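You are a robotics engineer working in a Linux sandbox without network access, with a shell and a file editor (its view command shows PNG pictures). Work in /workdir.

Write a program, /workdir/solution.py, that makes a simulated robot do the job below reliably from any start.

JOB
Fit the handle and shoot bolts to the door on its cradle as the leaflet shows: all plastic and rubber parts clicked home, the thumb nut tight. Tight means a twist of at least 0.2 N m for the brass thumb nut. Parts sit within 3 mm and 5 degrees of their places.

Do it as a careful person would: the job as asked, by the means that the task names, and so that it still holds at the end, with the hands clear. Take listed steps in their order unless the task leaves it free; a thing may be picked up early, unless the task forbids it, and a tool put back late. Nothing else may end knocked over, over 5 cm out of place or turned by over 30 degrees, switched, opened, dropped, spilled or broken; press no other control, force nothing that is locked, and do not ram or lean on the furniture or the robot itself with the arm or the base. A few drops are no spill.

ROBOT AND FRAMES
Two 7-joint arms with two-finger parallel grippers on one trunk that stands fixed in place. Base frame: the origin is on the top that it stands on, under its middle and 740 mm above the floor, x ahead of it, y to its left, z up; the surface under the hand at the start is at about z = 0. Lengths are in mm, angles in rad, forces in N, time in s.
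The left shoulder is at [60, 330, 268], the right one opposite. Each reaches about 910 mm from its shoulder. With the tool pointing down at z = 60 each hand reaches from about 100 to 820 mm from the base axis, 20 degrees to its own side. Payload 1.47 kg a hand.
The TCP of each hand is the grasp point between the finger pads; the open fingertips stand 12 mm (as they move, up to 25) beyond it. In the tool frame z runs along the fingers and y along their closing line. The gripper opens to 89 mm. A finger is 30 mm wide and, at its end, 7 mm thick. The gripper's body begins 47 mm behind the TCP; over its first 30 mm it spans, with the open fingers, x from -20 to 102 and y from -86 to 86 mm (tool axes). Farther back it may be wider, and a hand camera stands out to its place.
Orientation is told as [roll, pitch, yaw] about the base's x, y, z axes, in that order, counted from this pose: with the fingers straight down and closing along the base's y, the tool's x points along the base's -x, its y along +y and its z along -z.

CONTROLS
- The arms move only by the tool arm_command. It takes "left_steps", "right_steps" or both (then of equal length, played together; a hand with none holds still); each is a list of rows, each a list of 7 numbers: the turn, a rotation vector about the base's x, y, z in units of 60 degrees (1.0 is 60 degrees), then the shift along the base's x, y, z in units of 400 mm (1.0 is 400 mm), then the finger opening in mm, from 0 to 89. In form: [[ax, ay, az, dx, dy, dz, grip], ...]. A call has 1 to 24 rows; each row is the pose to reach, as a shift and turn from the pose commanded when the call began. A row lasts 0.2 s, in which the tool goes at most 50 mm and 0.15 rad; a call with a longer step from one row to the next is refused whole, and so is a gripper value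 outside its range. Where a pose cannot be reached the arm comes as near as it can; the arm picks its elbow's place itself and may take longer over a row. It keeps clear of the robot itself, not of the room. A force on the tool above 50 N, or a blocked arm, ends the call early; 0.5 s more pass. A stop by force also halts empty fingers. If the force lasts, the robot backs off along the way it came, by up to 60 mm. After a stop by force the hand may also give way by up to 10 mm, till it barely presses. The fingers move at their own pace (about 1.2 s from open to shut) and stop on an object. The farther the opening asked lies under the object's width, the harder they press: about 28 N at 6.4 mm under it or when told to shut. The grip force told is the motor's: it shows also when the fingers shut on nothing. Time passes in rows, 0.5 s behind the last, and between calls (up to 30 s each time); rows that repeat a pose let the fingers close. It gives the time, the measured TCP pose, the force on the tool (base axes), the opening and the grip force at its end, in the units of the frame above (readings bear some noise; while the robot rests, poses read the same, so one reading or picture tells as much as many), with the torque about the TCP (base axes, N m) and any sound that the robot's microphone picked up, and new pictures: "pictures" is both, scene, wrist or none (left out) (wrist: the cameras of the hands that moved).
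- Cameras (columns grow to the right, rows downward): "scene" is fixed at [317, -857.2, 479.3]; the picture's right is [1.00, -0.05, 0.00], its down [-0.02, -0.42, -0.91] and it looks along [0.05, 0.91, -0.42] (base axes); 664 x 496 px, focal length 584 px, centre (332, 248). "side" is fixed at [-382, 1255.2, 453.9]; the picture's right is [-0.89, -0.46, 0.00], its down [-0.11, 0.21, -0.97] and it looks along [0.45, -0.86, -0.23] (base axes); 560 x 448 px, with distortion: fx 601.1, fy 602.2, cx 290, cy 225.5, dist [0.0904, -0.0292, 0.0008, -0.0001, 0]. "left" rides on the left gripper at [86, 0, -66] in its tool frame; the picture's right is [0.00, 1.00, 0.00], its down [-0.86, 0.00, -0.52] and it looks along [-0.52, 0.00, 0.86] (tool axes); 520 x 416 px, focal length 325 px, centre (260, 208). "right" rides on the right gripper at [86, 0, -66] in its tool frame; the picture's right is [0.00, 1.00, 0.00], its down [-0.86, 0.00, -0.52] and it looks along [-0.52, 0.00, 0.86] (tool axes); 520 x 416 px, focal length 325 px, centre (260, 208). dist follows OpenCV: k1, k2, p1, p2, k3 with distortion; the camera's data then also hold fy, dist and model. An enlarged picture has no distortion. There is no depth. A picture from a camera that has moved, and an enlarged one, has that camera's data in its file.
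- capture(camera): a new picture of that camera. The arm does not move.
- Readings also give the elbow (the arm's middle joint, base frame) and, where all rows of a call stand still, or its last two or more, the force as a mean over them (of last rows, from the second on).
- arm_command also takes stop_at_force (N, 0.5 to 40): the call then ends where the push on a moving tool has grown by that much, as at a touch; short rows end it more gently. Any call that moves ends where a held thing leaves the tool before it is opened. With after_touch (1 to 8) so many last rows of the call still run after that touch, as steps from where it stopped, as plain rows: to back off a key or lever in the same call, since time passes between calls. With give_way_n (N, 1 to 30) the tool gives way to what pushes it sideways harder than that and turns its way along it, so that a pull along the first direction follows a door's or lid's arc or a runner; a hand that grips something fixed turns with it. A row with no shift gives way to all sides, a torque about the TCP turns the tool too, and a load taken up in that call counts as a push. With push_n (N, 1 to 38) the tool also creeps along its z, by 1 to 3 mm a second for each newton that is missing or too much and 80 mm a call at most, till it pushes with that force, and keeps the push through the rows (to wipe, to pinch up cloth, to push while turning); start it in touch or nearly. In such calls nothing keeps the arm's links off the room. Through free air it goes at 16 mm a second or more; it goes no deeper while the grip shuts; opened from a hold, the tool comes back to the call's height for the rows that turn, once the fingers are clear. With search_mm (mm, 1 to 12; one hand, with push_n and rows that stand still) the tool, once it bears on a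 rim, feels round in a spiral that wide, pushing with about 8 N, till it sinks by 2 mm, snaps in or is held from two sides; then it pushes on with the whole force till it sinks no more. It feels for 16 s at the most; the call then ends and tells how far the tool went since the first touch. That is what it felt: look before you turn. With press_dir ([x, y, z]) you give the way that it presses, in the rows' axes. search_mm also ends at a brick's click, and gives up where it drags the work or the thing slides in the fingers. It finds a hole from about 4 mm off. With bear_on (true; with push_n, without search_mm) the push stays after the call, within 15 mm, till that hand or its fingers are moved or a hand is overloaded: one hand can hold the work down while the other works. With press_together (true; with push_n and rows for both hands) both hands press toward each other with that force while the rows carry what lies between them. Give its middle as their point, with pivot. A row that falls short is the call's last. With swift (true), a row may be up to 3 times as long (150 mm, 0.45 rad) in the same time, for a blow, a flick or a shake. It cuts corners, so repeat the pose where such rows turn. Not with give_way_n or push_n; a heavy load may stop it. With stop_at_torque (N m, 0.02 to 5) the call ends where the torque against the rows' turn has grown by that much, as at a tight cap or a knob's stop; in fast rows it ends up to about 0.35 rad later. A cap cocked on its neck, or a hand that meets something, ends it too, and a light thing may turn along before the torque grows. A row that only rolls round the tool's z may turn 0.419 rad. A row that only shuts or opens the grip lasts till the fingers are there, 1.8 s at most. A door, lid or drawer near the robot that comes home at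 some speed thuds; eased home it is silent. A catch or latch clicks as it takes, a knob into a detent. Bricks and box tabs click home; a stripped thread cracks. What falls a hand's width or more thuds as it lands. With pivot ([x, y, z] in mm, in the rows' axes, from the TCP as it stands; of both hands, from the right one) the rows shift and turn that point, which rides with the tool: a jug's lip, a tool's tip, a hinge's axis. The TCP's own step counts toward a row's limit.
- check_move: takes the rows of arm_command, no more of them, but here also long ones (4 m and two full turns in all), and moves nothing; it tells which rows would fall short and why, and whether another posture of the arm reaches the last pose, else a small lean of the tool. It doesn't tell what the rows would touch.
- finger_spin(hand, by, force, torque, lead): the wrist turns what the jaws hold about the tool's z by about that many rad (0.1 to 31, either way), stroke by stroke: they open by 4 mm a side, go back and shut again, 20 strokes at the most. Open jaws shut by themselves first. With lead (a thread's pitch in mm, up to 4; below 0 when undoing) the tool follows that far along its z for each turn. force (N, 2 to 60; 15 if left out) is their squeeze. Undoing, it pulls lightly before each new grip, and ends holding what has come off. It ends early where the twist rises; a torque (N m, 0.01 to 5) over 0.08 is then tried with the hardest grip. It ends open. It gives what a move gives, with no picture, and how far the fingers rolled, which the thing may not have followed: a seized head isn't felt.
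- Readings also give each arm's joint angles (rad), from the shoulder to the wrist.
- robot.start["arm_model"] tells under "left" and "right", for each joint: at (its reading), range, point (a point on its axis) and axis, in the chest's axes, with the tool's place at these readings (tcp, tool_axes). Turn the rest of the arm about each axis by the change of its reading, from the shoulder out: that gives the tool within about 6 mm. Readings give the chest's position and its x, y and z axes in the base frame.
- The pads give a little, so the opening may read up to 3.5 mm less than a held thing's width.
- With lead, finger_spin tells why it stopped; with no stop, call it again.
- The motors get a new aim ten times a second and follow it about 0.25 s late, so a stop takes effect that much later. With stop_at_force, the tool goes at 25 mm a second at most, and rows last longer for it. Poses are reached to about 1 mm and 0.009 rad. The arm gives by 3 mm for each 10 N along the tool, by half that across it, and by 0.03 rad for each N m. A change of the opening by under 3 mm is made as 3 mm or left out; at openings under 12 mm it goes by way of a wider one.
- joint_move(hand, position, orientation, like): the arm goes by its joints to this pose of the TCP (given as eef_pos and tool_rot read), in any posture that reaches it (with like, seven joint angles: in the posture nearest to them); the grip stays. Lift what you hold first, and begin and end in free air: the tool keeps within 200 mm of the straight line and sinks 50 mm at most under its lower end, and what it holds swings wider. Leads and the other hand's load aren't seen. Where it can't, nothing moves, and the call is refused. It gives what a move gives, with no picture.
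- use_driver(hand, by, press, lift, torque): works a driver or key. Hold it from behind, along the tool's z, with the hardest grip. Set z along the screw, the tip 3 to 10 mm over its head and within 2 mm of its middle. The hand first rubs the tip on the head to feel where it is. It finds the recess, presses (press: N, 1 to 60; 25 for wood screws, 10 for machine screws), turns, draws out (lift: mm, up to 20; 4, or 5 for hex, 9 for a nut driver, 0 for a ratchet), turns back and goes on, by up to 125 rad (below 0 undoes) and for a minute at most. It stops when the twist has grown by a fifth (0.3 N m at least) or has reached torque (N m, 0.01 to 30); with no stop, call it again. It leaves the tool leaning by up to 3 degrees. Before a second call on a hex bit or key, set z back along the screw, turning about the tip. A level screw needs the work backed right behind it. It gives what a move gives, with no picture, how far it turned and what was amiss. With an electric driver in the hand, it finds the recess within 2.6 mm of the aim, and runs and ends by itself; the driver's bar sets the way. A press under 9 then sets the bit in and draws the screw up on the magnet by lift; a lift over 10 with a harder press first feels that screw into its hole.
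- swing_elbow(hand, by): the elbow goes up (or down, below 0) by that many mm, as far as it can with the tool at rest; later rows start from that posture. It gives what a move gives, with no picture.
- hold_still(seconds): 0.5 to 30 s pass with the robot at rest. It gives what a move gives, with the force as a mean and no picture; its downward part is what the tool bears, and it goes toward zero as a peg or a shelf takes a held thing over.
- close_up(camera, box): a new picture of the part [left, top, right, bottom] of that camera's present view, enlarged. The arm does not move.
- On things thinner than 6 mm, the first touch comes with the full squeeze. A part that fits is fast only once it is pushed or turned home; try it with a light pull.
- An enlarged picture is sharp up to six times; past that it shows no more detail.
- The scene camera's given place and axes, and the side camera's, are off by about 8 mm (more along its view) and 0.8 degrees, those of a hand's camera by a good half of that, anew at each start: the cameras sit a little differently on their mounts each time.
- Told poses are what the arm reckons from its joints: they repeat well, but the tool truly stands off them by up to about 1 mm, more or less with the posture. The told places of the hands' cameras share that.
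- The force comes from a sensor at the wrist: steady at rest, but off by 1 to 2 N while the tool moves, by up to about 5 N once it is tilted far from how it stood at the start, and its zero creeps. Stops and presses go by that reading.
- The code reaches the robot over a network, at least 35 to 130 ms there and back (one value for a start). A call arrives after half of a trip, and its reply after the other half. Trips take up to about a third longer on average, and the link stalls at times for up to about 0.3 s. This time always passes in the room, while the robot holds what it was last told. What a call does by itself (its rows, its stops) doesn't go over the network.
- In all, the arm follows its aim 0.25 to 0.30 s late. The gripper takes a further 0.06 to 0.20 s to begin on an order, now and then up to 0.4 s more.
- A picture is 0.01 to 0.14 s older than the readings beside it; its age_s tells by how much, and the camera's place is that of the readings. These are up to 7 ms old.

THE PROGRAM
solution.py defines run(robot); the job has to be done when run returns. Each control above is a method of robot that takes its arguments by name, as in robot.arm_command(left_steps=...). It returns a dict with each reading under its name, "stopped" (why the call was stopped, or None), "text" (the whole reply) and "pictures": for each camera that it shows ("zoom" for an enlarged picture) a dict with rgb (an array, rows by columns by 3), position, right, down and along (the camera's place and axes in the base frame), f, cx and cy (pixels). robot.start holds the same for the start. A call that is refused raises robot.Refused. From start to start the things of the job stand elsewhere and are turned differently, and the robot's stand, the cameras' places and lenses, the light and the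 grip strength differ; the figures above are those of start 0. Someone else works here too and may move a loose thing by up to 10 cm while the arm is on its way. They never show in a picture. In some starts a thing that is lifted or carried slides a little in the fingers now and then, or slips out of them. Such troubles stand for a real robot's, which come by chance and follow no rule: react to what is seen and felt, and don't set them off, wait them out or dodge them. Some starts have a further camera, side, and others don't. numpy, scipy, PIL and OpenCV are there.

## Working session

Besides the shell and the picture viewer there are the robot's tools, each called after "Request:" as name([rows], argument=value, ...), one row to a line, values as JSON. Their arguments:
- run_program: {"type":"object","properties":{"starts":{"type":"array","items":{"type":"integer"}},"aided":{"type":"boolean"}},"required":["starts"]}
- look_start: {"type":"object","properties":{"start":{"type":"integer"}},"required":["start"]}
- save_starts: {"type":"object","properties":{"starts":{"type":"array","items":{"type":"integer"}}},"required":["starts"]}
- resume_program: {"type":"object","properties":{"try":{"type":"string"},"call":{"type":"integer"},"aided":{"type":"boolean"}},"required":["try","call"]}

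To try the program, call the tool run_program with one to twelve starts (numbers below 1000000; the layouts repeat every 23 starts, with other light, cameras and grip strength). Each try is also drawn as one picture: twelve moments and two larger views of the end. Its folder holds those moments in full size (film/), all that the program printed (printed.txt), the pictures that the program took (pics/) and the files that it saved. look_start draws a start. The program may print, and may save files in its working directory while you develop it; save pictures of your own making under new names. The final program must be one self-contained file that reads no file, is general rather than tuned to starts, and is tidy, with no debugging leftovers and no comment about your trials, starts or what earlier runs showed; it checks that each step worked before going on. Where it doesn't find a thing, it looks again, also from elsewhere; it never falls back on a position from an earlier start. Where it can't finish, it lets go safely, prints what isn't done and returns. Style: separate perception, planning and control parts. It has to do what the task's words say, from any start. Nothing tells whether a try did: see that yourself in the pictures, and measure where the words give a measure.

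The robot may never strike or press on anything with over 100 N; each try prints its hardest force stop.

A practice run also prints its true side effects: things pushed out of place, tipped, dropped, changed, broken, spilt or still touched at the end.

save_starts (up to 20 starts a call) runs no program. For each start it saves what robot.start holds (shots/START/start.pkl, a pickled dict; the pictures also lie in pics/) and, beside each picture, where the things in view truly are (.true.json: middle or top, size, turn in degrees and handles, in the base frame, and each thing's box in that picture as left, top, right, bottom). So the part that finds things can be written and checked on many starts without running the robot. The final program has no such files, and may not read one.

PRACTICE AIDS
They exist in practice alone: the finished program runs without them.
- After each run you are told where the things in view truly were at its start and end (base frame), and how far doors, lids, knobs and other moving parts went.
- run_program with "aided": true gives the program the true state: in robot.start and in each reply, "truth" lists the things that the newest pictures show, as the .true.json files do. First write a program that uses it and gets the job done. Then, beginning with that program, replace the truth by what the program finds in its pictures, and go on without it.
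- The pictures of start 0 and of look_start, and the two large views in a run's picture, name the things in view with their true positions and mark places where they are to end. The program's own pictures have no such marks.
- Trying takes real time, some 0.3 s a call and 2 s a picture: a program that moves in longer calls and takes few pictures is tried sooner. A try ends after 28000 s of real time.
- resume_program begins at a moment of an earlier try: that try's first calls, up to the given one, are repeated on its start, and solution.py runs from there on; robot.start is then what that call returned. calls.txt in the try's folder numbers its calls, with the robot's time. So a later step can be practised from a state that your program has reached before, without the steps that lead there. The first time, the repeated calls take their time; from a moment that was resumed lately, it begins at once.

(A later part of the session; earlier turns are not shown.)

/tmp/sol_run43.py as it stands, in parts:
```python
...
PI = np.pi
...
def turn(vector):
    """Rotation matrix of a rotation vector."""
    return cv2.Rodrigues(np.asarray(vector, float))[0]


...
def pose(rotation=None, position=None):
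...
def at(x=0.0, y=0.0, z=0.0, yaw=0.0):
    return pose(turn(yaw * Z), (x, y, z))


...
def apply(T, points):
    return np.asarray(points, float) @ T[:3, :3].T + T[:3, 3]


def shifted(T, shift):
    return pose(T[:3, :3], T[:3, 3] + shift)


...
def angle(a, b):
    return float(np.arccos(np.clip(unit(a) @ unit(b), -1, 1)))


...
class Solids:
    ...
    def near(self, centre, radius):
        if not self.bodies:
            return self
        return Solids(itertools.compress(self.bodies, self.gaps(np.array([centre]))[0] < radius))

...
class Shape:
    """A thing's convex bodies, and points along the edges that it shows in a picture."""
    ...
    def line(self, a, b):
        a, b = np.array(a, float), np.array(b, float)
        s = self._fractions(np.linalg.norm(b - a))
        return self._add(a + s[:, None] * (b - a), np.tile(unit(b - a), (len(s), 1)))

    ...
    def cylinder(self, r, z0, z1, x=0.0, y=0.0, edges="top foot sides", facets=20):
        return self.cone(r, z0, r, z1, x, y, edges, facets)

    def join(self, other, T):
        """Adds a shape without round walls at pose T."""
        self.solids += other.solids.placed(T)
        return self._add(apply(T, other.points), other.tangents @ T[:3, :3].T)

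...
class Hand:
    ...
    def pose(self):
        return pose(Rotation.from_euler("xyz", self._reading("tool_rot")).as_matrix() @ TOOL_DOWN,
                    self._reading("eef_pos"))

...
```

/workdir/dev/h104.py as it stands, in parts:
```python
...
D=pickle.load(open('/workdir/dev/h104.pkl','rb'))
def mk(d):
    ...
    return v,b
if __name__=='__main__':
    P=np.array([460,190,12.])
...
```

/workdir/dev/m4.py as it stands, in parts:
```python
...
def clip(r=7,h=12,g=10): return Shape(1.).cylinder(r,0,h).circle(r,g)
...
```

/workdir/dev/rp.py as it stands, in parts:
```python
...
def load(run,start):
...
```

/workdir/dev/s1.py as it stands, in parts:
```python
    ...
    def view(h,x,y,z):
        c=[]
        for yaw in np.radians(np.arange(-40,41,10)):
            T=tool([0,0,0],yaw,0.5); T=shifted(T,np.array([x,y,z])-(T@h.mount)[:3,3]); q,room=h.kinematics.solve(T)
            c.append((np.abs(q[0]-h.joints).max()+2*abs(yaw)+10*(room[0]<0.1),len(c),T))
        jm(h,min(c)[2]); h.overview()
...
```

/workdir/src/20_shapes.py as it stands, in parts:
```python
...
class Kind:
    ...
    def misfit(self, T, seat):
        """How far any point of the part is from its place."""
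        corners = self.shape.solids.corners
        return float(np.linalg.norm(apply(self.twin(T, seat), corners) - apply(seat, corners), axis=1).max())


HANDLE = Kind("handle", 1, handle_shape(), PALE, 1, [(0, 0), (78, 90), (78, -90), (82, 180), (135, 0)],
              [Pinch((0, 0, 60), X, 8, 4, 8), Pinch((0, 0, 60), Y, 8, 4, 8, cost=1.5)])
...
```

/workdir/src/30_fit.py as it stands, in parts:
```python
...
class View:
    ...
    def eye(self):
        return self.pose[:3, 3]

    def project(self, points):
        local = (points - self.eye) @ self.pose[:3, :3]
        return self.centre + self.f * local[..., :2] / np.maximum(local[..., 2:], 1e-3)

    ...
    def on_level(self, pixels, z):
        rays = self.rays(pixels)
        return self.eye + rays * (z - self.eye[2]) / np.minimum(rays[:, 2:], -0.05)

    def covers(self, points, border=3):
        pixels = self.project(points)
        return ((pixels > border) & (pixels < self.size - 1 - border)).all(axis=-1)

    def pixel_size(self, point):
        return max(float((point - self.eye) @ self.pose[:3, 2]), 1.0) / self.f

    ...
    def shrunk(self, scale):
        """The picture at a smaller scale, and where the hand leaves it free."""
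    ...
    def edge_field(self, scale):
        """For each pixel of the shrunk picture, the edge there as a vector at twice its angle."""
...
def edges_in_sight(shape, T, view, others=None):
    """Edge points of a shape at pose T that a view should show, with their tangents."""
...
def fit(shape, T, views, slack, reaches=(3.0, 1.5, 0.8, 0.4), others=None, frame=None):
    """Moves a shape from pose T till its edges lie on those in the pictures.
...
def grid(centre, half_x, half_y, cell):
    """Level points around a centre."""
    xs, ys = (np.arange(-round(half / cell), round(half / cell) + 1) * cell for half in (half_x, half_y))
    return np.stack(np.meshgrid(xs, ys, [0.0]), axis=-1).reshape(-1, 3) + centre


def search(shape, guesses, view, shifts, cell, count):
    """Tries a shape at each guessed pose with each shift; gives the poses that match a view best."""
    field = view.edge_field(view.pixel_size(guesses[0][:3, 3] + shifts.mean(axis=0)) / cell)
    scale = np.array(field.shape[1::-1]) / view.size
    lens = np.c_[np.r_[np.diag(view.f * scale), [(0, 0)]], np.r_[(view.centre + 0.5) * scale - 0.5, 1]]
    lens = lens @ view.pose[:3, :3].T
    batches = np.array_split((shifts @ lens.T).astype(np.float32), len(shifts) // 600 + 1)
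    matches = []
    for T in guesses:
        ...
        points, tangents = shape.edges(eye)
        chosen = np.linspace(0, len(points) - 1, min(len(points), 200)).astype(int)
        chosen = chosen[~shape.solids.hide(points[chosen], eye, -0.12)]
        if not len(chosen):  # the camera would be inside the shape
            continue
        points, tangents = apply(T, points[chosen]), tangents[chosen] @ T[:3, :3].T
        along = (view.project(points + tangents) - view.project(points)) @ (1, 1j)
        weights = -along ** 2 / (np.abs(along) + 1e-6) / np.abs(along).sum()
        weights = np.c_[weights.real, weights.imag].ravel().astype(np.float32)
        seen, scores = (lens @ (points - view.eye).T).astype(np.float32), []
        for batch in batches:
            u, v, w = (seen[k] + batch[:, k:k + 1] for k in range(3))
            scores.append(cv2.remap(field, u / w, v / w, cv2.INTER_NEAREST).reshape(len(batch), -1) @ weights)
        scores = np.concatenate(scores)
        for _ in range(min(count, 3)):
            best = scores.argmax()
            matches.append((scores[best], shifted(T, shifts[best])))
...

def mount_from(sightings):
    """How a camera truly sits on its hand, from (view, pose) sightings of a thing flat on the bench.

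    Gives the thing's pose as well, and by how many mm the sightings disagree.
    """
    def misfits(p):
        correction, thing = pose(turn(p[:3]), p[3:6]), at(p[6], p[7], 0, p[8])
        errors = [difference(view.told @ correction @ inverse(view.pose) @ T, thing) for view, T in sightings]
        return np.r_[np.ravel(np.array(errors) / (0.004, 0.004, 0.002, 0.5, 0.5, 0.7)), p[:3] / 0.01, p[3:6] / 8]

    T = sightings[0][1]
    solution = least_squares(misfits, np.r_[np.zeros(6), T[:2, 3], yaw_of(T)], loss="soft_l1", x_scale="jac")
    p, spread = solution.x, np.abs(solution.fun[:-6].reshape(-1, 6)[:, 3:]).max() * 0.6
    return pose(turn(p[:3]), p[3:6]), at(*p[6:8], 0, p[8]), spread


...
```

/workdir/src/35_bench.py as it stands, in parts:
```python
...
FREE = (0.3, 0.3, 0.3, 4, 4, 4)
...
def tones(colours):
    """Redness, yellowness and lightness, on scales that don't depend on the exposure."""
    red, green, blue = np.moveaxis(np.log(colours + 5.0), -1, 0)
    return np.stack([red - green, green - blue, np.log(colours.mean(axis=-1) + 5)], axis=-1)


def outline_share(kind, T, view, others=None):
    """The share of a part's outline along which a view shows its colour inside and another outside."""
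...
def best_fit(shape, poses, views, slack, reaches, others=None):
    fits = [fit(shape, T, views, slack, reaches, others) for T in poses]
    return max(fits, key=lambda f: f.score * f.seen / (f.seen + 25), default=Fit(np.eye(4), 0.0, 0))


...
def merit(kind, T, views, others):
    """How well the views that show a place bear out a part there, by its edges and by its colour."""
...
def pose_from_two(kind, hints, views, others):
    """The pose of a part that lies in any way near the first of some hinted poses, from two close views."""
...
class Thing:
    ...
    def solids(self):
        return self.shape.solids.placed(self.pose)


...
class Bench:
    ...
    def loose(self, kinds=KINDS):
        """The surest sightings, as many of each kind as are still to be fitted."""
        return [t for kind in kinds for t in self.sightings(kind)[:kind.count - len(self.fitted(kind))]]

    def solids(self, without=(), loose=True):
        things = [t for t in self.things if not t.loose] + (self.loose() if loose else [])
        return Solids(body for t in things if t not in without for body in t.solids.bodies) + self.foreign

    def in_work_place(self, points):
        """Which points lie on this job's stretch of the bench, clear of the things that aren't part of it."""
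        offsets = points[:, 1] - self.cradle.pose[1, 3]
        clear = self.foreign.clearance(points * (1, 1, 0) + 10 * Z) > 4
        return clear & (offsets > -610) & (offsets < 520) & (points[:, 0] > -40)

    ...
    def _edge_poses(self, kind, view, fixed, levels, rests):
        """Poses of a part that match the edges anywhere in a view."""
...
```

View /tmp/a.png

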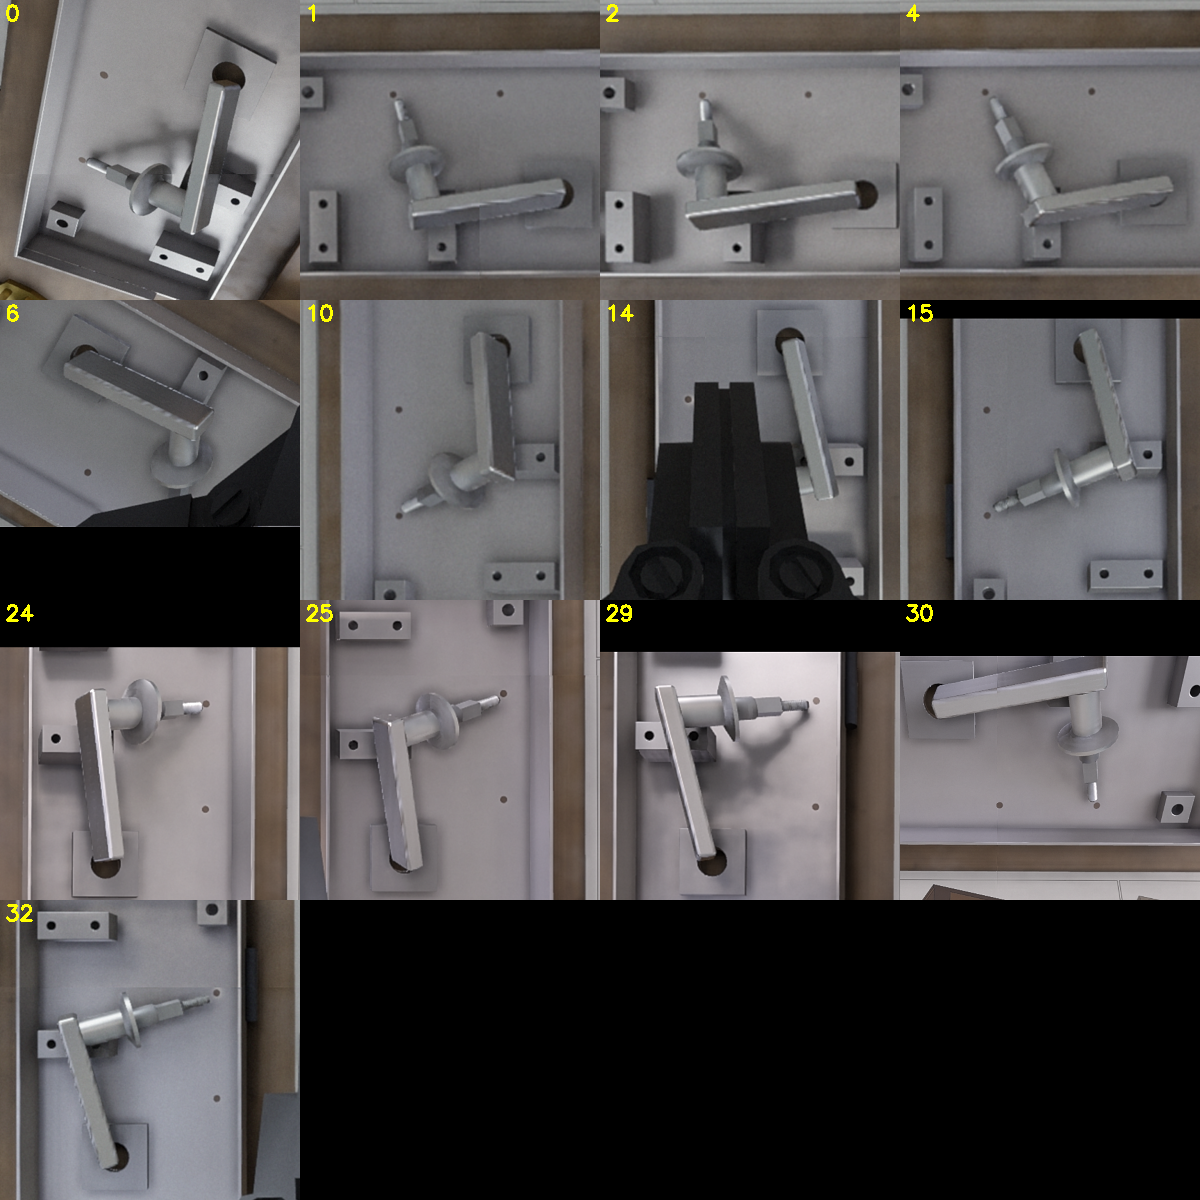

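```bash
cd /workdir/dev && cat > /tmp/t1.py <<'E'
import sys; sys.path.insert(0,'/workdir/dev')
from h104 import *
import time
v0,b=mk(D[0]); v1,_=mk(D[29]); fixed=b.solids(loose=False)
hint=shifted(np.eye(4),np.array([478,195,20])-HANDLE.middle)
t=time.time(); f=pose_from_two(HANDLE,[hint],[v0,v1],fixed.near(np.array([470,190,10]),200)); print(time.time()-t)
T=f.pose; down=T[2,:3]*-1
print(f.score,f.seen,apply(T,HANDLE.middle),np.degrees(np.arccos(-down[2])),np.degrees(np.arctan2(down[1],down[0])),T[:3,3],HANDLE.radius)
pickle.dump(T,open('/tmp/hT.pkl','wb'))
for k in (0,1,2,4,6,10,15,24,25,29,30,32):
    v,b=mk(D[k])
    g=fit(HANDLE.shape,T,[v],FREE,(3,1.5,1.2),fixed)
    c=[(round(HANDLE.misfit(x.pose,T)),round(np.linalg.norm(apply(x.pose,HANDLE.middle)-apply(T,HANDLE.middle))),round(x.score,2)) for x in b._edge_poses(HANDLE,v,fixed,(0,),HANDLE.rests)]
    print(k,'true %.2f n%d share %.2f merit %.2f'%(g.score,g.seen,outline_share(HANDLE,g.pose,v,fixed),merit(HANDLE,g.pose,[v],fixed)),c)
E
python /tmp/t1.py
```

```text
6.236751556396484
0.5060836988425503 766 [461.19 181.82  13.63] 107.80618402369751 81.70897500631024 [415.27 202.43  31.1 ] 65.31020925089652
0 true 0.74 n354 share 0.54 merit 0.39 [(144, 110, 0.17), (159, 122, 0.13), (226, 106, 0.13), (112, 81, 0.2)]
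1 true 0.62 n371 share 0.67 merit 0.41 [(317, 280, 0.22), (104, 83, 0.32), (313, 208, 0.3), (325, 301, 0.16)]
2 true 0.59 n373 share 0.66 merit 0.39 [(115, 96, 0.25), (706, 660, 0.21), (724, 658, 0.22), (206, 115, 0.21)]
4 true 0.61 n394 share 0.72 merit 0.45 [(204, 126, 0.31), (480, 401, 0.23), (491, 418, 0.25), (454, 399, 0.27)]
6 true 0.58 n229 share 0.67 merit 0.24 [(316, 278, 0.17), (150, 122, 0.13), (317, 284, 0.18), (213, 136, 0.14)]
10 true 0.49 n365 share 0.60 merit 0.29 [(313, 278, 0.32), (332, 254, 0.32), (310, 231, 0.31), (321, 240, 0.35)]
15 true 0.47 n404 share 0.62 merit 0.30 [(319, 278, 0.19), (313, 276, 0.27), (293, 255, 0.22), (157, 98, 0.22)]
24 true 0.52 n354 share 0.60 merit 0.31 [(220, 137, 0.21), (150, 125, 0.18), (277, 202, 0.24), (204, 112, 0.22)]
25 true 0.58 n368 share 0.72 merit 0.43 [(298, 254, 0.22), (134, 113, 0.23), (315, 278, 0.2), (133, 106, 0.19)]
29 true 0.63 n378 share 0.69 merit 0.43 [(136, 80, 0.5), (166, 100, 0.42), (268, 218, 0.17), (224, 143, 0.18)]
30 true 0.51 n355 share 0.54 merit 0.28 [(189, 89, 0.17), (355, 327, 0.82), (161, 85, 0.25), (173, 88, 0.09)]
32 true 0.54 n364 share 0.77 merit 0.42 [(337, 240, 0.29), (279, 214, 0.22), (276, 240, 0.17), (204, 126, 0.2)]
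```

```bash
cd /workdir/dev && sed -n 95,267p ../src/10_geometry.py
```

```text
def body_top(planes, x, y, swell=0.0):
    """The height of a convex body over each place; 0 beside it."""
    rise = np.where(np.abs(planes[:, 2]) < 1e-6, 1e-6, planes[:, 2])
    offsets = planes[:, 3] + swell * np.hypot(planes[:, 0], planes[:, 1])
    bounds = (offsets - x[..., None] * planes[:, 0] - y[..., None] * planes[:, 1]) / rise
    top = bounds[..., rise > 0].min(axis=-1)
    return np.where(top >= bounds[..., rise < 0].max(axis=-1), top, 0.0)


class Solids:
    """A set of convex bodies, each given by its planes as rows (normal, offset) and its corners."""

    def __init__(self, bodies=()):
        self.bodies = list(bodies)
        self.planes = np.vstack([planes for planes, _ in self.bodies] or [np.zeros((0, 4))])
        self.corners = np.vstack([corners for _, corners in self.bodies] or [np.zeros((0, 3))])
        self.starts = np.cumsum([0] + [len(planes) for planes, _ in self.bodies[:-1]])

    def __add__(self, other):
        return Solids(self.bodies + other.bodies)

    def placed(self, T):
        back = pose(T[:3, :3].T, T[:3, :3].T @ T[:3, 3])
        return Solids((planes @ back, apply(T, corners)) for planes, corners in self.bodies)

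    def gaps(self, points):
        """How far each point lies outside each body (below 0 inside)."""
        heights = points @ self.planes[:, :3].T - self.planes[:, 3]
        return np.maximum.reduceat(heights, self.starts, axis=1)

    def near(self, centre, radius):
        if not self.bodies:
            return self
        return Solids(itertools.compress(self.bodies, self.gaps(np.array([centre]))[0] < radius))

    def clearance(self, points):
        return self.gaps(points).min(axis=1) if self.bodies else np.full(len(points), 1e3)

    def level_under(self, points):
        """The height of the first thing under each point, or of the bench."""
        heights = np.zeros(np.shape(points)[:-1])
        for planes, corners in self.bodies:
            top = body_top(planes, points[..., 0], points[..., 1])
            heights = np.maximum(heights, np.where(top <= points[..., 2], top, 0))
        return heights

    def _spans(self, points, eye, margin):
        """Where the line from each point (0) to the eye (1) enters and leaves each body."""
        room = self.planes[:, 3] + margin - points @ self.planes[:, :3].T
        rate = (eye - points) @ self.planes[:, :3].T
        rate[np.abs(rate) < 1e-9] = 1e-9
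        crossing = room / rate
        enter = np.maximum.reduceat(np.where(rate < 0, crossing, 0.0), self.starts, axis=1)
        leave = np.minimum.reduceat(np.where(rate > 0, crossing, 1.0), self.starts, axis=1)
        return np.maximum(enter, 0), np.minimum(leave, 1)

    def hide(self, points, eye, margin=0.0):
        """Which points cannot be seen from the eye; the margin swells the bodies."""
        if not self.bodies or not len(points):
            return np.zeros(len(points), bool)
        enter, leave = self._spans(points, eye, margin)
        return (enter < leave).any(axis=1)

    def first_hit(self, points, eye):
        """What the eye meets first on its way to each point."""
        if not self.bodies:
            return points
        enter, leave = self._spans(points, eye, 0.0)
        return points + (eye - points) * np.where(enter < leave, leave, 0).max(axis=1, keepdims=True)


class Shape:
    """A thing's convex bodies, and points along the edges that it shows in a picture."""

    def __init__(self, spacing=2.0):
        self.spacing = spacing
        self.points, self.tangents = np.zeros((0, 3)), np.zeros((0, 3))
        self.walls = np.zeros((0, 5))  # points on axes of round walls, with radius and flare
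        self.solids = Solids()

    def _add(self, points, tangents):
        self.points = np.vstack([self.points, points])
        self.tangents = np.vstack([self.tangents, tangents])
        return self

    def _body(self, sides, foot, z0, top, z1):
        corners = np.vstack([np.c_[foot, np.full(len(foot), z0)], np.c_[top, np.full(len(top), z1)]])
        self.solids += Solids([(np.vstack([sides, (0, 0, 1, z1), (0, 0, -1, -z0)]), corners)])

    def _fractions(self, length):
        count = max(2, int(round(length / self.spacing)))
        return (np.arange(count) + 0.5) / count

    def line(self, a, b):
        a, b = np.array(a, float), np.array(b, float)
        s = self._fractions(np.linalg.norm(b - a))
        return self._add(a + s[:, None] * (b - a), np.tile(unit(b - a), (len(s), 1)))

    def outline(self, polygon, z):
        for a, b in zip(polygon, polygon[1:] + polygon[:1]):
            self.line((*a, z), (*b, z))
        return self

    def circle(self, r, z, x=0.0, y=0.0):
        a = 2 * PI * self._fractions(max(2 * PI * r, 12 * self.spacing))
        return self._add(np.c_[x + r * np.cos(a), y + r * np.sin(a), z + 0 * a],
                         np.c_[-np.sin(a), np.cos(a), 0 * a])

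    def prism(self, polygon, z0, z1, edges="top foot sides"):
        """A convex polygon, anticlockwise, raised from z0 to z1."""
        corners = np.array(polygon, float)
        normals = unit((np.roll(corners, -1, axis=0) - corners)[:, ::-1] * (1, -1))
        sides = np.c_[normals, np.zeros(len(corners)), (normals * corners).sum(axis=1)]
        self._body(sides, corners, z0, corners, z1)
        if "top" in edges:
            self.outline(polygon, z1)
        if "foot" in edges:
            self.outline(polygon, z0)
        if "sides" in edges:
            for corner in polygon:
                self.line((*corner, z0), (*corner, z1))
        return self

    def box(self, x0, x1, y0, y1, z0, z1, edges="top foot sides"):
        return self.prism(rectangle(x0, x1, y0, y1), z0, z1, edges)

    def cone(self, r0, z0, r1, z1, x=0.0, y=0.0, edges="top foot sides", facets=20):
        flare = (r1 - r0) / (z1 - z0)
        a = 2 * PI * np.arange(facets) / facets
        sides = np.c_[np.cos(a), np.sin(a), -flare + 0 * a,
                      r0 * np.cos(PI / facets) - flare * z0 + x * np.cos(a) + y * np.sin(a)]
        ring = np.c_[np.cos(a + PI / facets), np.sin(a + PI / facets)]
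        self._body(sides / np.hypot(1, flare), (x, y) + r0 * ring, z0, (x, y) + r1 * ring, z1)
        if "top" in edges:
            self.circle(r1, z1, x, y)
        if "foot" in edges:
            self.circle(r0, z0, x, y)
        if "sides" in edges:
            s = self._fractions(2 * (z1 - z0))
            self.walls = np.vstack([self.walls, np.c_[x + 0 * s, y + 0 * s, z0 + s * (z1 - z0),
                                                      r0 + s * (r1 - r0), flare + 0 * s]])
        return self

    def cylinder(self, r, z0, z1, x=0.0, y=0.0, edges="top foot sides", facets=20):
        return self.cone(r, z0, r, z1, x, y, edges, facets)

    def join(self, other, T):
        """Adds a shape without round walls at pose T."""
        self.solids += other.solids.placed(T)
        return self._add(apply(T, other.points), other.tangents @ T[:3, :3].T)

    def edges(self, eye):
        """Edge points and tangents, with the contours of round walls as seen from the eye."""
        points, tangents = [self.points], [self.tangents]
        axis, radius, flare = self.walls[:, :3], self.walls[:, 3], self.walls[:, 4]
        sight = eye - axis
        cosine = (radius + flare * sight[:, 2]) / np.maximum(np.hypot(sight[:, 0], sight[:, 1]), 1e-6)
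        shown = np.abs(cosine) < 1
        for side in (-1, 1):
            a = np.arctan2(sight[:, 1], sight[:, 0]) + side * np.arccos(np.clip(cosine, -1, 1))
            outward = np.c_[np.cos(a), np.sin(a), 0 * a]
            points.append((axis + radius[:, None] * outward)[shown])
            tangents.append(unit(Z + flare[:, None] * outward)[shown])
        return np.vstack(points), np.vstack(tangents)


def rectangle(x0, x1, y0, y1):
    (x0, x1), (y0, y1) = sorted((x0, x1)), sorted((y0, y1))
    return [(x0, y0), (x1, y0), (x1, y1), (x0, y1)]
```

```bash
cd /workdir/dev && cat > /tmp/t2.py <<'E'
import sys; sys.path.insert(0,'/workdir/dev')
from h104 import *
import time
T0=pickle.load(open('/tmp/hT.pkl','rb'))
def stem_shape():
    s=Shape(1.5).cylinder(8,-26,-1,edges="sides").cylinder(17.1,-1,1.7,edges="top").cylinder(6,1.7,14,edges="foot sides")
    return s.cylinder(4.6,14,30,edges="sides").cylinder(3,30,47,edges="top sides")
STEM=stem_shape()
def stems(b,view,fixed,cell,N):
    corners = view.on_level(view.size * np.array([(0.5, 0.5), (0, 0), (1, 1)]), 0)
    half = min(np.linalg.norm(corners[1:] - corners[0], axis=1).max(), 450)
    coarse = grid(corners[0], half, half, 5 * cell)
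    coarse = coarse[b.in_work_place(coarse)&view.covers(coarse+25*Z,5)]
    if not len(coarse): return []
    shifts = (coarse[:, None]-corners[0] + grid((0, 0, 0), 2 * cell, 2 * cell, cell)).reshape(-1, 3)
    guesses=[pose(turn(yaw*Z)@turn(tilt*Y),corners[0]+25*Z) for tilt in np.radians((25,50,75,100,125)) for yaw in np.arange(32)*PI/16]
    out=[]
    for T in search(STEM,guesses,view,shifts,cell,N):
        s=fit(STEM,T,[view],(0.2,0.2,0.2,6,6,6),(2*cell,cell,1.2))
        spins=[s.pose@at(z=-38,yaw=a) for a in np.arange(0,2*PI,0.1)]
        P=search(HANDLE.shape,spins,view,grid((0,0,0),cell,cell,cell),cell,2)
        f=best_fit(HANDLE.shape,P,[view],(0.2,0.2,0.2,6,6,6),(2*cell,cell,1.2),fixed)
        out.append((s,f))
    return out
for cell in (2.0,3.0):
  for k in (0,1,2,4,6,10,15,24,25,29,30,32):
    v,b=mk(D[k]); fixed=b.solids(loose=False); t=time.time()
    c=stems(b,v,fixed,cell,8)
    print(cell,k,'%.1fs'%(time.time()-t),' '.join('%d:%.2f/%.2f%s'%(HANDLE.misfit(f.pose,T0),s.score,f.score,'*' if HANDLE.misfit(f.pose,T0)<25 else '') for s,f in c))
E
python /tmp/t2.py
```

```text
2.0 0 4.7s 378:0.22/0.11 207:0.32/0.29 167:0.43/0.35 310:0.36/0.26 193:0.25/0.49 91:0.19/0.31 288:0.38/0.36 213:0.28/0.22
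2.0 1 9.2s 318:0.43/0.43 271:0.40/0.35 338:0.42/0.43 370:0.44/0.39 147:0.56/0.46 185:0.36/0.28 216:0.39/0.38 316:0.40/0.46
2.0 2 8.3s 681:0.41/0.39 695:0.40/0.38 676:0.44/0.42 696:0.45/0.43 706:0.45/0.40 733:0.40/0.41 245:0.41/0.36 705:0.33/0.32
2.0 4 6.7s 148:0.53/0.53 328:0.38/0.35 347:0.36/0.34 445:0.34/0.29 351:0.40/0.37 203:0.43/0.32 457:0.34/0.27 485:0.36/0.22
2.0 6 3.2s 311:0.41/0.34 306:0.23/0.35 315:0.32/0.34 317:0.28/0.25 329:0.27/0.28 366:0.19/0.25 126:0.25/0.24 168:0.26/0.23
2.0 10 6.3s 363:0.34/0.47 307:0.35/0.43 325:0.33/0.42 315:0.43/0.40 322:0.26/0.31 356:0.30/0.29 342:0.34/0.46 295:0.36/0.33
2.0 15 4.2s 140:0.33/0.32 150:0.37/0.62 143:0.33/0.32 171:0.35/0.38 141:0.32/0.31 158:0.32/0.33 153:0.22/0.33 332:0.29/0.32
2.0 24 4.6s 150:0.26/0.27 210:0.28/0.24 153:0.26/0.22 148:0.24/0.27 170:0.38/0.34 225:0.27/0.26 102:0.30/0.36 130:0.38/0.36
2.0 25 4.4s 312:0.40/0.36 320:0.36/0.33 301:0.27/0.36 242:0.38/0.35 299:0.32/0.36 310:0.27/0.44 143:0.35/0.25 305:0.32/0.33
2.0 29 2.9s 142:0.36/0.35 224:0.35/0.39 210:0.35/0.34 176:0.29/0.34 141:0.31/0.41 138:0.28/0.37 170:0.30/0.31 189:0.30/0.29
2.0 30 2.4s 143:0.34/0.28 268:0.28/0.33 291:0.28/0.29 282:0.28/0.32 240:0.34/0.42 294:0.34/0.56 270:0.30/0.28 153:0.26/0.33
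2.0 32 3.3s 211:0.36/0.31 143:0.35/0.39 141:0.33/0.33 173:0.27/0.29 199:0.34/0.39 169:0.29/0.32 306:0.22/0.42 153:0.24/0.35
3.0 0 2.7s 376:0.21/0.12 220:0.25/0.24 306:0.35/0.31 173:0.29/0.13 91:0.32/0.31 190:0.30/0.21 151:0.28/0.31 181:0.26/0.25
3.0 1 4.1s 317:0.41/0.42 386:0.36/0.33 327:0.31/0.36 331:0.40/0.35 261:0.36/0.37 370:0.43/0.39 274:0.40/0.33 235:0.49/0.47
3.0 2 4.2s 690:0.41/0.44 728:0.39/0.36 677:0.42/0.39 718:0.43/0.40 745:0.40/0.45 694:0.44/0.42 738:0.35/0.41 173:0.28/0.36
3.0 4 3.2s 225:0.37/0.41 152:0.34/0.54 212:0.35/0.45 443:0.33/0.26 154:0.41/0.35 165:0.38/0.40 347:0.36/0.34 468:0.45/0.28
3.0 6 1.7s 300:0.31/0.31 335:0.29/0.31 329:0.32/0.32 93:0.25/0.24 306:0.21/0.37 368:0.18/0.21 295:0.28/0.32 168:0.26/0.23
3.0 10 3.0s 165:0.38/0.49 181:0.37/0.37 307:0.39/0.43 363:0.34/0.46 180:0.43/0.42 382:0.37/0.39 187:0.38/0.49 196:0.35/0.38
3.0 15 2.2s 141:0.32/0.32 143:0.33/0.32 170:0.35/0.38 149:0.18/0.25 183:0.32/0.40 154:0.33/0.34 153:0.30/0.30 352:0.28/0.27
3.0 24 2.4s 173:0.38/0.34 108:0.41/0.47 125:0.36/0.32 214:0.28/0.25 167:0.27/0.24 159:0.43/0.26 213:0.43/0.41 183:0.26/0.25
3.0 25 2.2s 307:0.36/0.34 330:0.40/0.34 265:0.35/0.29 330:0.42/0.35 312:0.28/0.40 242:0.38/0.35 213:0.42/0.38 353:0.38/0.35
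3.0 29 1.7s 224:0.35/0.35 143:0.36/0.42 184:0.26/0.27 297:0.26/0.29 139:0.28/0.38 167:0.24/0.27 220:0.22/0.32 155:0.24/0.27
3.0 30 1.3s 265:0.32/0.24 269:0.30/0.29 151:0.24/0.48 174:0.31/0.36 164:0.35/0.35 253:0.37/0.52 235:0.34/0.29 235:0.35/0.40
3.0 32 1.7s 214:0.36/0.43 138:0.34/0.35 180:0.29/0.30 172:0.26/0.28 137:0.33/0.30 160:0.25/0.28 150:0.24/0.30 254:0.31/0.38
```

```bash
cd /workdir/dev && sed -n 1,60p ../src/20_shapes.py; cat > /tmp/t3.py <<'E'
import sys; sys.path.insert(0,'/workdir/dev')
from h104 import *
ims=[]
for k in (1,15,25,0):
    v,b=mk(D[k]); fixed=b.solids(loose=False)
    sc=v.pixel_size(np.array([460,190,10.]))/2.0
    F=v.edge_field(sc); m=np.linalg.norm(F,axis=2); size=np.array(m.shape[::-1])
    mask=np.ones(m.shape,np.uint8)
    for t in b.things:
        if not t.loose:
            P,tg=edges_in_sight(t.shape,t.pose,v)
            for p,q in zip(P-3*tg,P+3*tg):
                a,c=((v.project(np.array([p,q]))+.5)*size/v.size-.5).round().astype(int)
                cv2.line(mask,tuple(a),tuple(c),0,3)
    for _,c in b.foreign.bodies:
        if ((c-v.eye)@v.pose[:3,2]).min()>10:
            o=np.clip((v.project(c)+.5)*size/v.size-.5,-1e4,1e4); cv2.fillConvexPoly(mask,cv2.convexHull(o.round().astype(np.int32)),0)
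    R=lambda a:cv2.resize(a,(416,333),interpolation=cv2.INTER_AREA)
    g=lambda a:np.dstack([R((a*255).astype(np.uint8))]*3)
    ims.append(np.hstack([R(np.clip(v.rgb,0,255).astype(np.uint8)),g(m),g(m*mask)]))
cv2.imwrite('/tmp/a.png',np.vstack(ims)[...,::-1])
E
python /tmp/t3.py
```

```text
# ======================================================================================
# Shapes of the things
# ======================================================================================
# The cradle, the door and the kit board have x across the bench and z = 0 at their feet.
# A part has z = 0 at the face on which it is seated, with z up as it is fitted.

SPINDLE_X = -15.0
CRADLE_FLOOR, CRADLE_TOP, BOARD_TOP, RACK_TOP = 12.0, 52.0, 14.0, 17.0
BOSS_TOP, CLIP_WALL = 18.2, 9.8
GUIDE_BOSSES = [(SPINDLE_X - 20 * side, side * y) for side in (1, -1) for y in (70, 140)]
BUFFER_BOSSES = [(46, -150), (46, 150)]
GUIDE_STANDS = [(-30, 54), (-90, 54), (-90, 0), (-90, -54)]
BUFFER_STANDS = [(-30, 0), (-30, -54)]
WASHER_PEG = (90, 54)
RACK_ROWS = (-23, 23)
BOLT_OUTLINE = [(-7, -6), (188, -6), (196, -3), (196, 3), (188, 6), (-7, 6)]


def cradle_shape():
    def tab(thickness, low, high):
        wedge = Shape(3.0).prism([(0, 0), (thickness, 0), (thickness, high), (0, low)], -9, 9)
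        return Shape().join(wedge, pose(np.c_[X, Z, -Y]))

    corner, nest = tab(6.7, 5, 10), tab(5.7, 5.7, 10)
    s = Shape(5.0).box(-74.8, 74.8, -199.7, 199.7, 0, CRADLE_FLOOR, "top")
    for k in (-1, 1):
        s.box(-74.8, 74.8, 160 * k, 194.8 * k, CRADLE_FLOOR, CRADLE_TOP)
        for j in (-1, 1):
            s.cylinder(6.6, CRADLE_FLOOR, 13.2, 57 * j, 75 * k, "top", 8)
            s.cylinder(5.5, 13.2, 17.5, 57 * j, 75 * k, "", 6)
            s.join(corner, at(65.6 * j, 169.7 * k, CRADLE_TOP, (j - 1) * PI / 2))
            s.join(corner, at(56 * j, 180.6 * k, CRADLE_TOP, k * PI / 2))
        for y in (0, -62):
            s.join(nest, at(SPINDLE_X + 9.4 * k, y, CRADLE_FLOOR, (k - 1) * PI / 2))
    s.join(nest, at(SPINDLE_X, 12.3, CRADLE_FLOOR, PI / 2))
    s.join(nest, at(SPINDLE_X, -80.3, CRADLE_FLOOR, -PI / 2))
    s.spacing = 2.0
    return s.outline(rectangle(52.6, 65.8, -28, 28), CRADLE_FLOOR + 0.1)


def door_shape():
    s = Shape(6.0).box(-65, 65, -180, 180, 0, 2, "foot")
    for k in (-1, 1):
        notch = SPINDLE_X - 20 * k
        s.box(65 * k, 63.3 * k, -180, 180, 0, 26, "").line((65 * k, -180, 26), (65 * k, 180, 26))
        for x0, x1, top in ((-65, notch - 7, 26), (notch - 7, notch + 7, BOSS_TOP), (notch + 7, 65, 26)):
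            s.box(x0, x1, 180 * k, 178.3 * k, 0, top, "").line((x0, 180 * k, top), (x1, 180 * k, top))
        for j in (-1, 1):
            s.line((notch + 7 * j, 179.3 * k, BOSS_TOP), (notch + 7 * j, 179.3 * k, 26))
            s.line((65 * j, 180 * k, 0), (65 * j, 180 * k, 26))
        s.box(65, 73, 78 * k, 122 * k, 0, 10, "")
    s.spacing = 3.0
    for x, y in GUIDE_BOSSES:
        s.box(x - 21, x + 21, y - 8, y + 8, 2, BOSS_TOP, "top sides")
        s.circle(2.55, BOSS_TOP, x - 13, y).circle(2.55, BOSS_TOP, x + 13, y)
    for x, y in BUFFER_BOSSES:
        s.box(x - 9, x + 9, y - 9, y + 9, 2, 12, "top sides").circle(3.5, 12, x, y)
    for y in (-100, -35, 35, 100):
        s.circle(2, 2.2, 47, y)
    s.box(SPINDLE_X - 20, SPINDLE_X + 20, -20, 20, 2, 6, "top")
```

View /tmp/a.png

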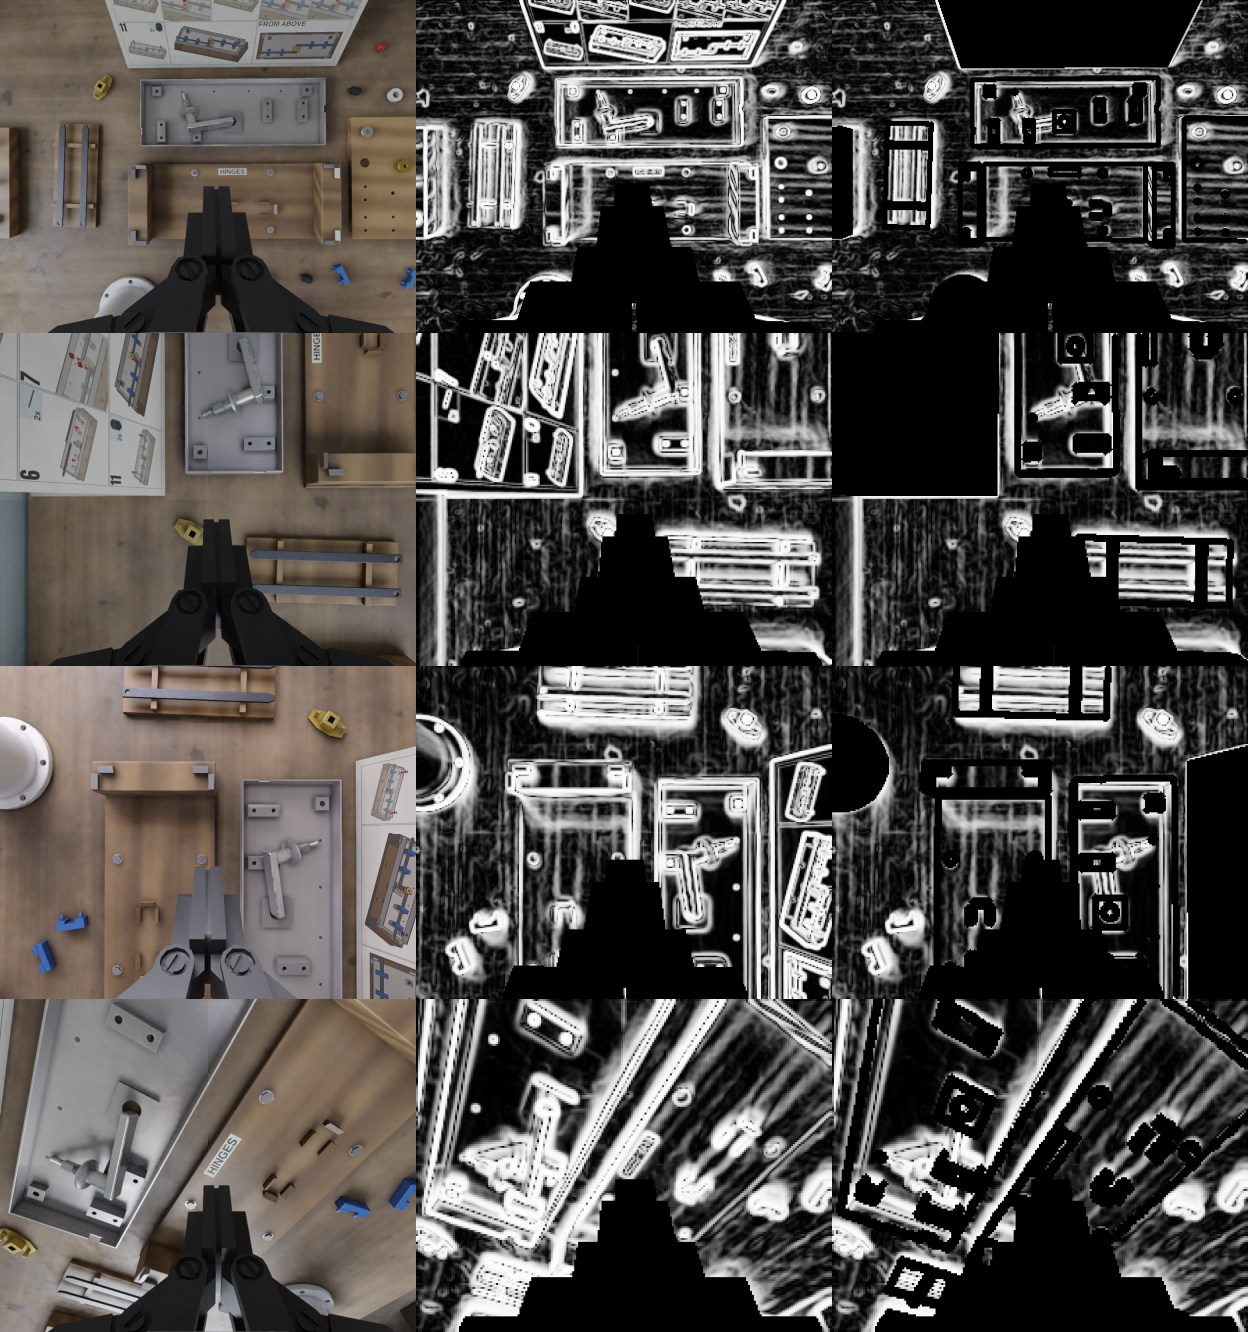

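```bash
cd /workdir/dev && cat > /tmp/t4.py <<'E'
import sys; sys.path.insert(0,'/workdir/dev')
from h104 import *
import time
T0=pickle.load(open('/tmp/hT.pkl','rb'))
def stem_shape():
    s=Shape(1.5).cylinder(8,-26,-1,edges="sides").cylinder(17.1,-1,1.7,edges="top").cylinder(6,1.7,14,edges="foot sides")
    return s.cylinder(4.6,14,30,edges="sides").cylinder(3,30,47,edges="top sides")
STEM=stem_shape()
src=open('/workdir/src/30_fit.py').read(); src=src[src.index('def search'):src.index('def mount_from')]
exec(src.replace('def search','def search0').replace("        weights = np.c_[weights.real","        weights = weights-np.abs(weights)*weights.sum()\n        weights=weights/np.abs(weights).sum()\n        weights = np.c_[weights.real"))
def stems(b,view,fixed,cell,N,S):
    corners = view.on_level(view.size * np.array([(0.5, 0.5), (0, 0), (1, 1)]), 0)
    half = min(np.linalg.norm(corners[1:] - corners[0], axis=1).max(), 450)
    coarse = grid(corners[0], half, half, 5 * cell)
    coarse = coarse[b.in_work_place(coarse)&view.covers(coarse+25*Z,5)]
    if not len(coarse): return []
    shifts = (coarse[:, None]-corners[0] + grid((0, 0, 0), 2 * cell, 2 * cell, cell)).reshape(-1, 3)
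    guesses=[pose(turn(yaw*Z)@turn(tilt*Y),corners[0]+25*Z) for tilt in np.radians((25,50,75,100,125)) for yaw in np.arange(32)*PI/16]
    st=S(STEM,guesses,view,shifts,cell,N)
    rose=apply(T0,38*Z)
    rank=[i for i,T in enumerate(st) if np.linalg.norm(view.project(T[:3,3])-view.project(rose))*view.pixel_size(rose)<8 and angle(T[:3,2],T0[:3,2])<.5]
    spins=[T@at(z=-38,yaw=a) for T in st for a in np.arange(0,2*PI,0.16)]
    P=S(HANDLE.shape,spins,view,grid((0,0,0),cell,cell,cell),cell,4)
    return rank,[fit(HANDLE.shape,T,[view],(0.2,0.2,0.2,6,6,6),(3*cell,2*cell,cell,1.2),fixed) for T in P]
for cell,S in ((2.0,search0),(1.4,search0),(2.0,search)):
  for k in (0,1,2,4,6,10,15,24,25,29,30,32):
    v,b=mk(D[k]); fixed=b.solids(loose=False); t=time.time()
    r,c=stems(b,v,fixed,cell,40,S)
    print(S.__name__,cell,k,'%.1fs'%(time.time()-t),r,' '.join('%d:%.2f%s'%(HANDLE.misfit(f.pose,T0),f.score,'*' if HANDLE.misfit(f.pose,T0)<25 else '') for f in c))
E
python /tmp/t4.py
```

```text
search0 2.0 0 5.1s [] 139:0.29 152:0.29 169:0.32 129:0.29
search0 2.0 1 8.2s [] 180:0.43 204:0.39 112:0.29 121:0.26
search0 2.0 2 9.6s [] 205:0.26 205:0.20 185:0.23 205:0.22
search0 2.0 4 6.7s [1, 12] 21:0.39* 218:0.30 136:0.27 26:0.49
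search0 2.0 6 3.2s [] 143:0.41 272:0.25 136:0.21 270:0.22
search0 2.0 10 6.1s [] 181:0.57 395:0.32 309:0.36 358:0.34
search0 2.0 15 4.3s [] 108:0.28 106:0.27 136:0.36 136:0.35
search0 2.0 24 4.6s [] 380:0.24 377:0.19 87:0.17 271:0.21
search0 2.0 25 5.0s [] 287:0.34 170:0.27 204:0.22 198:0.24
search0 2.0 29 3.5s [10] 16:0.52* 35:0.49 46:0.52 11:0.53*
search0 2.0 30 2.4s [] 373:0.00 364:0.00 424:0.00 282:0.20
search0 2.0 32 3.6s [] 122:0.31 74:0.28 86:0.24 119:0.25
search0 1.4 0 10.0s [] 151:0.29 139:0.25 138:0.29 168:0.32
search0 1.4 1 17.0s [] 174:0.32 205:0.37 164:0.27 198:0.39
search0 1.4 2 16.9s [] 185:0.24 123:0.25 204:0.27 205:0.29
search0 1.4 4 13.8s [1, 2, 4] 40:0.46 17:0.37* 21:0.39* 54:0.43
search0 1.4 6 5.8s [] 136:0.27 136:0.23 331:0.31 390:0.29
search0 1.4 10 11.9s [] 181:0.57 308:0.36 289:0.42 358:0.33
search0 1.4 15 7.5s [5] 325:0.37 108:0.27 357:0.28 106:0.27
search0 1.4 24 8.6s [] 383:0.19 362:0.25 379:0.17 265:0.22
search0 1.4 25 8.4s [] 171:0.24 206:0.23 411:0.35 198:0.24
search0 1.4 29 5.9s [1] 16:0.52* 49:0.44 34:0.49 57:0.45
search0 1.4 30 3.6s [14] 373:0.00 363:0.00 380:0.00 367:0.00
search0 1.4 32 6.2s [16] 8:0.54* 42:0.30 30:0.29 47:0.34
search 2.0 0 5.7s [] 168:0.31 166:0.24 191:0.50 180:0.22
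search 2.0 1 8.8s [] 155:0.47 312:0.44 171:0.41 175:0.40
search 2.0 2 9.0s [] 263:0.44 251:0.53 172:0.39 147:0.39
search 2.0 4 7.4s [] 464:0.32 148:0.53 172:0.44 191:0.53
search 2.0 6 3.2s [] 374:0.30 277:0.40 384:0.29 169:0.23
search 2.0 10 6.6s [] 290:0.38 308:0.56 298:0.47 364:0.46
search 2.0 15 4.7s [] 289:0.43 152:0.32 168:0.54 187:0.31
search 2.0 24 5.2s [] 165:0.59 173:0.52 104:0.38 295:0.25
search 2.0 25 4.9s [] 321:0.41 276:0.34 230:0.14 230:0.14
search 2.0 29 3.2s [] 189:0.24 135:0.27 140:0.26 139:0.25
search 2.0 30 2.3s [] 136:0.55 255:0.30 149:0.59 316:0.63
search 2.0 32 3.3s [] 272:0.43 267:0.47 271:0.36 270:0.28
```

```bash
cd /workdir/dev && cat > /tmp/t5.py <<'E'
import sys; sys.path.insert(0,'/workdir/dev')
from h104 import *
import time
T0=pickle.load(open('/tmp/hT.pkl','rb')); M0=apply(T0,HANDLE.middle)
def strange(b,v,kind,cell=1.5):
    sc=min(v.pixel_size(v.on_level(v.size/2,10)[0])/cell,1)
    small,free=v.shrunk(sc); size=np.array(small.shape[1::-1])
    px=lambda P:np.clip((v.project(P)+.5)*size/v.size-.5,-1e4,1e4).round().astype(np.int32)
    tone=tones(cv2.GaussianBlur(small,(0,0),0.7))
    grey=np.all((tone[...,:2]>kind.colour.low[:2])&(tone[...,:2]<kind.colour.high[:2]),axis=2).astype(np.uint8)
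    L=tone[...,2]; sharp=np.abs(L-cv2.GaussianBlur(L,(0,0),1.2))
    edge=np.clip(sharp/0.03,0,1)**2
    hue=cv2.morphologyEx(grey,cv2.MORPH_GRADIENT,np.ones((2,2)))
    for t in b.things:
        if not t.loose:
            P,tg=edges_in_sight(t.shape,t.pose,v)
            if len(P): cv2.polylines(free,list(np.stack([px(P-3*tg),px(P+3*tg)],1)),False,0,5)
    bodies=b.foreign.bodies+[x for t in b.loose() if t.kind is not kind for x in t.solids.bodies]
    for _,c in bodies:
        if ((c-v.eye)@v.pose[:3,2]).min()>10:
            h=cv2.convexHull(px(c)); cv2.fillConvexPoly(free,h,0); cv2.polylines(free,[h],True,0,7)
    m=(edge*grey*free).astype(np.float32)
    # corners: both directions
    return small,m,cv2.GaussianBlur(m,(0,0),22/cell),size
if __name__=='__main__':
  ims=[]
  for k in (0,1,2,4,6,10,15,24,25,29,30,32):
    v,b=mk(D[k]); small,m,r,size=strange(b,v,HANDLE)
    rows,cols=np.nonzero((r==cv2.dilate(r,np.ones((25,25))))&(r>0.01)); o=np.argsort(-r[rows,cols])
    U=(np.c_[cols,rows][o]+.5)*v.size/size-.5; P=v.on_level(U,20); ok=b.in_work_place(P)
    print(k,[(round(np.linalg.norm((p-M0)[:2])),round(float(s),2)) for p,s in zip(P[ok][:5],r[rows,cols][o][ok])])
    R=lambda a:cv2.resize(a,(416,333),interpolation=cv2.INTER_AREA)
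    ims.append(np.dstack([R((m*255).astype(np.uint8))]*3)//4*3+R(np.clip(v.rgb,0,255).astype(np.uint8))//4)
  cv2.imwrite('/tmp/a.png',np.vstack([np.hstack(ims[i:i+3]) for i in range(0,9,3)])[...,::-1])
E
python /tmp/t5.py
```

```text
0 [(32, 0.4), (129, 0.39), (195, 0.17), (390, 0.07), (147, 0.04)]
1 [(27, 0.22), (32, 0.22), (133, 0.14), (115, 0.13), (503, 0.12)]
2 [(33, 0.29), (696, 0.19), (523, 0.16), (627, 0.15), (739, 0.15)]
4 [(31, 0.26), (419, 0.16), (401, 0.11), (352, 0.1), (223, 0.09)]
6 [(33, 0.22), (289, 0.12), (351, 0.1), (81, 0.1), (309, 0.1)]
10 [(29, 0.22), (313, 0.15), (307, 0.13), (397, 0.12), (398, 0.11)]
15 [(31, 0.25), (103, 0.23), (91, 0.2), (466, 0.14), (368, 0.14)]
24 [(78, 0.27), (36, 0.25), (225, 0.11), (154, 0.1), (66, 0.09)]
25 [(28, 0.23), (113, 0.15), (74, 0.1), (291, 0.07), (227, 0.07)]
29 [(73, 0.46), (171, 0.17), (209, 0.17), (227, 0.1), (154, 0.05)]
30 [(50, 0.31), (116, 0.2), (29, 0.19), (113, 0.18), (229, 0.18)]
32 [(29, 0.26), (78, 0.26), (79, 0.22), (73, 0.17), (121, 0.17)]
```

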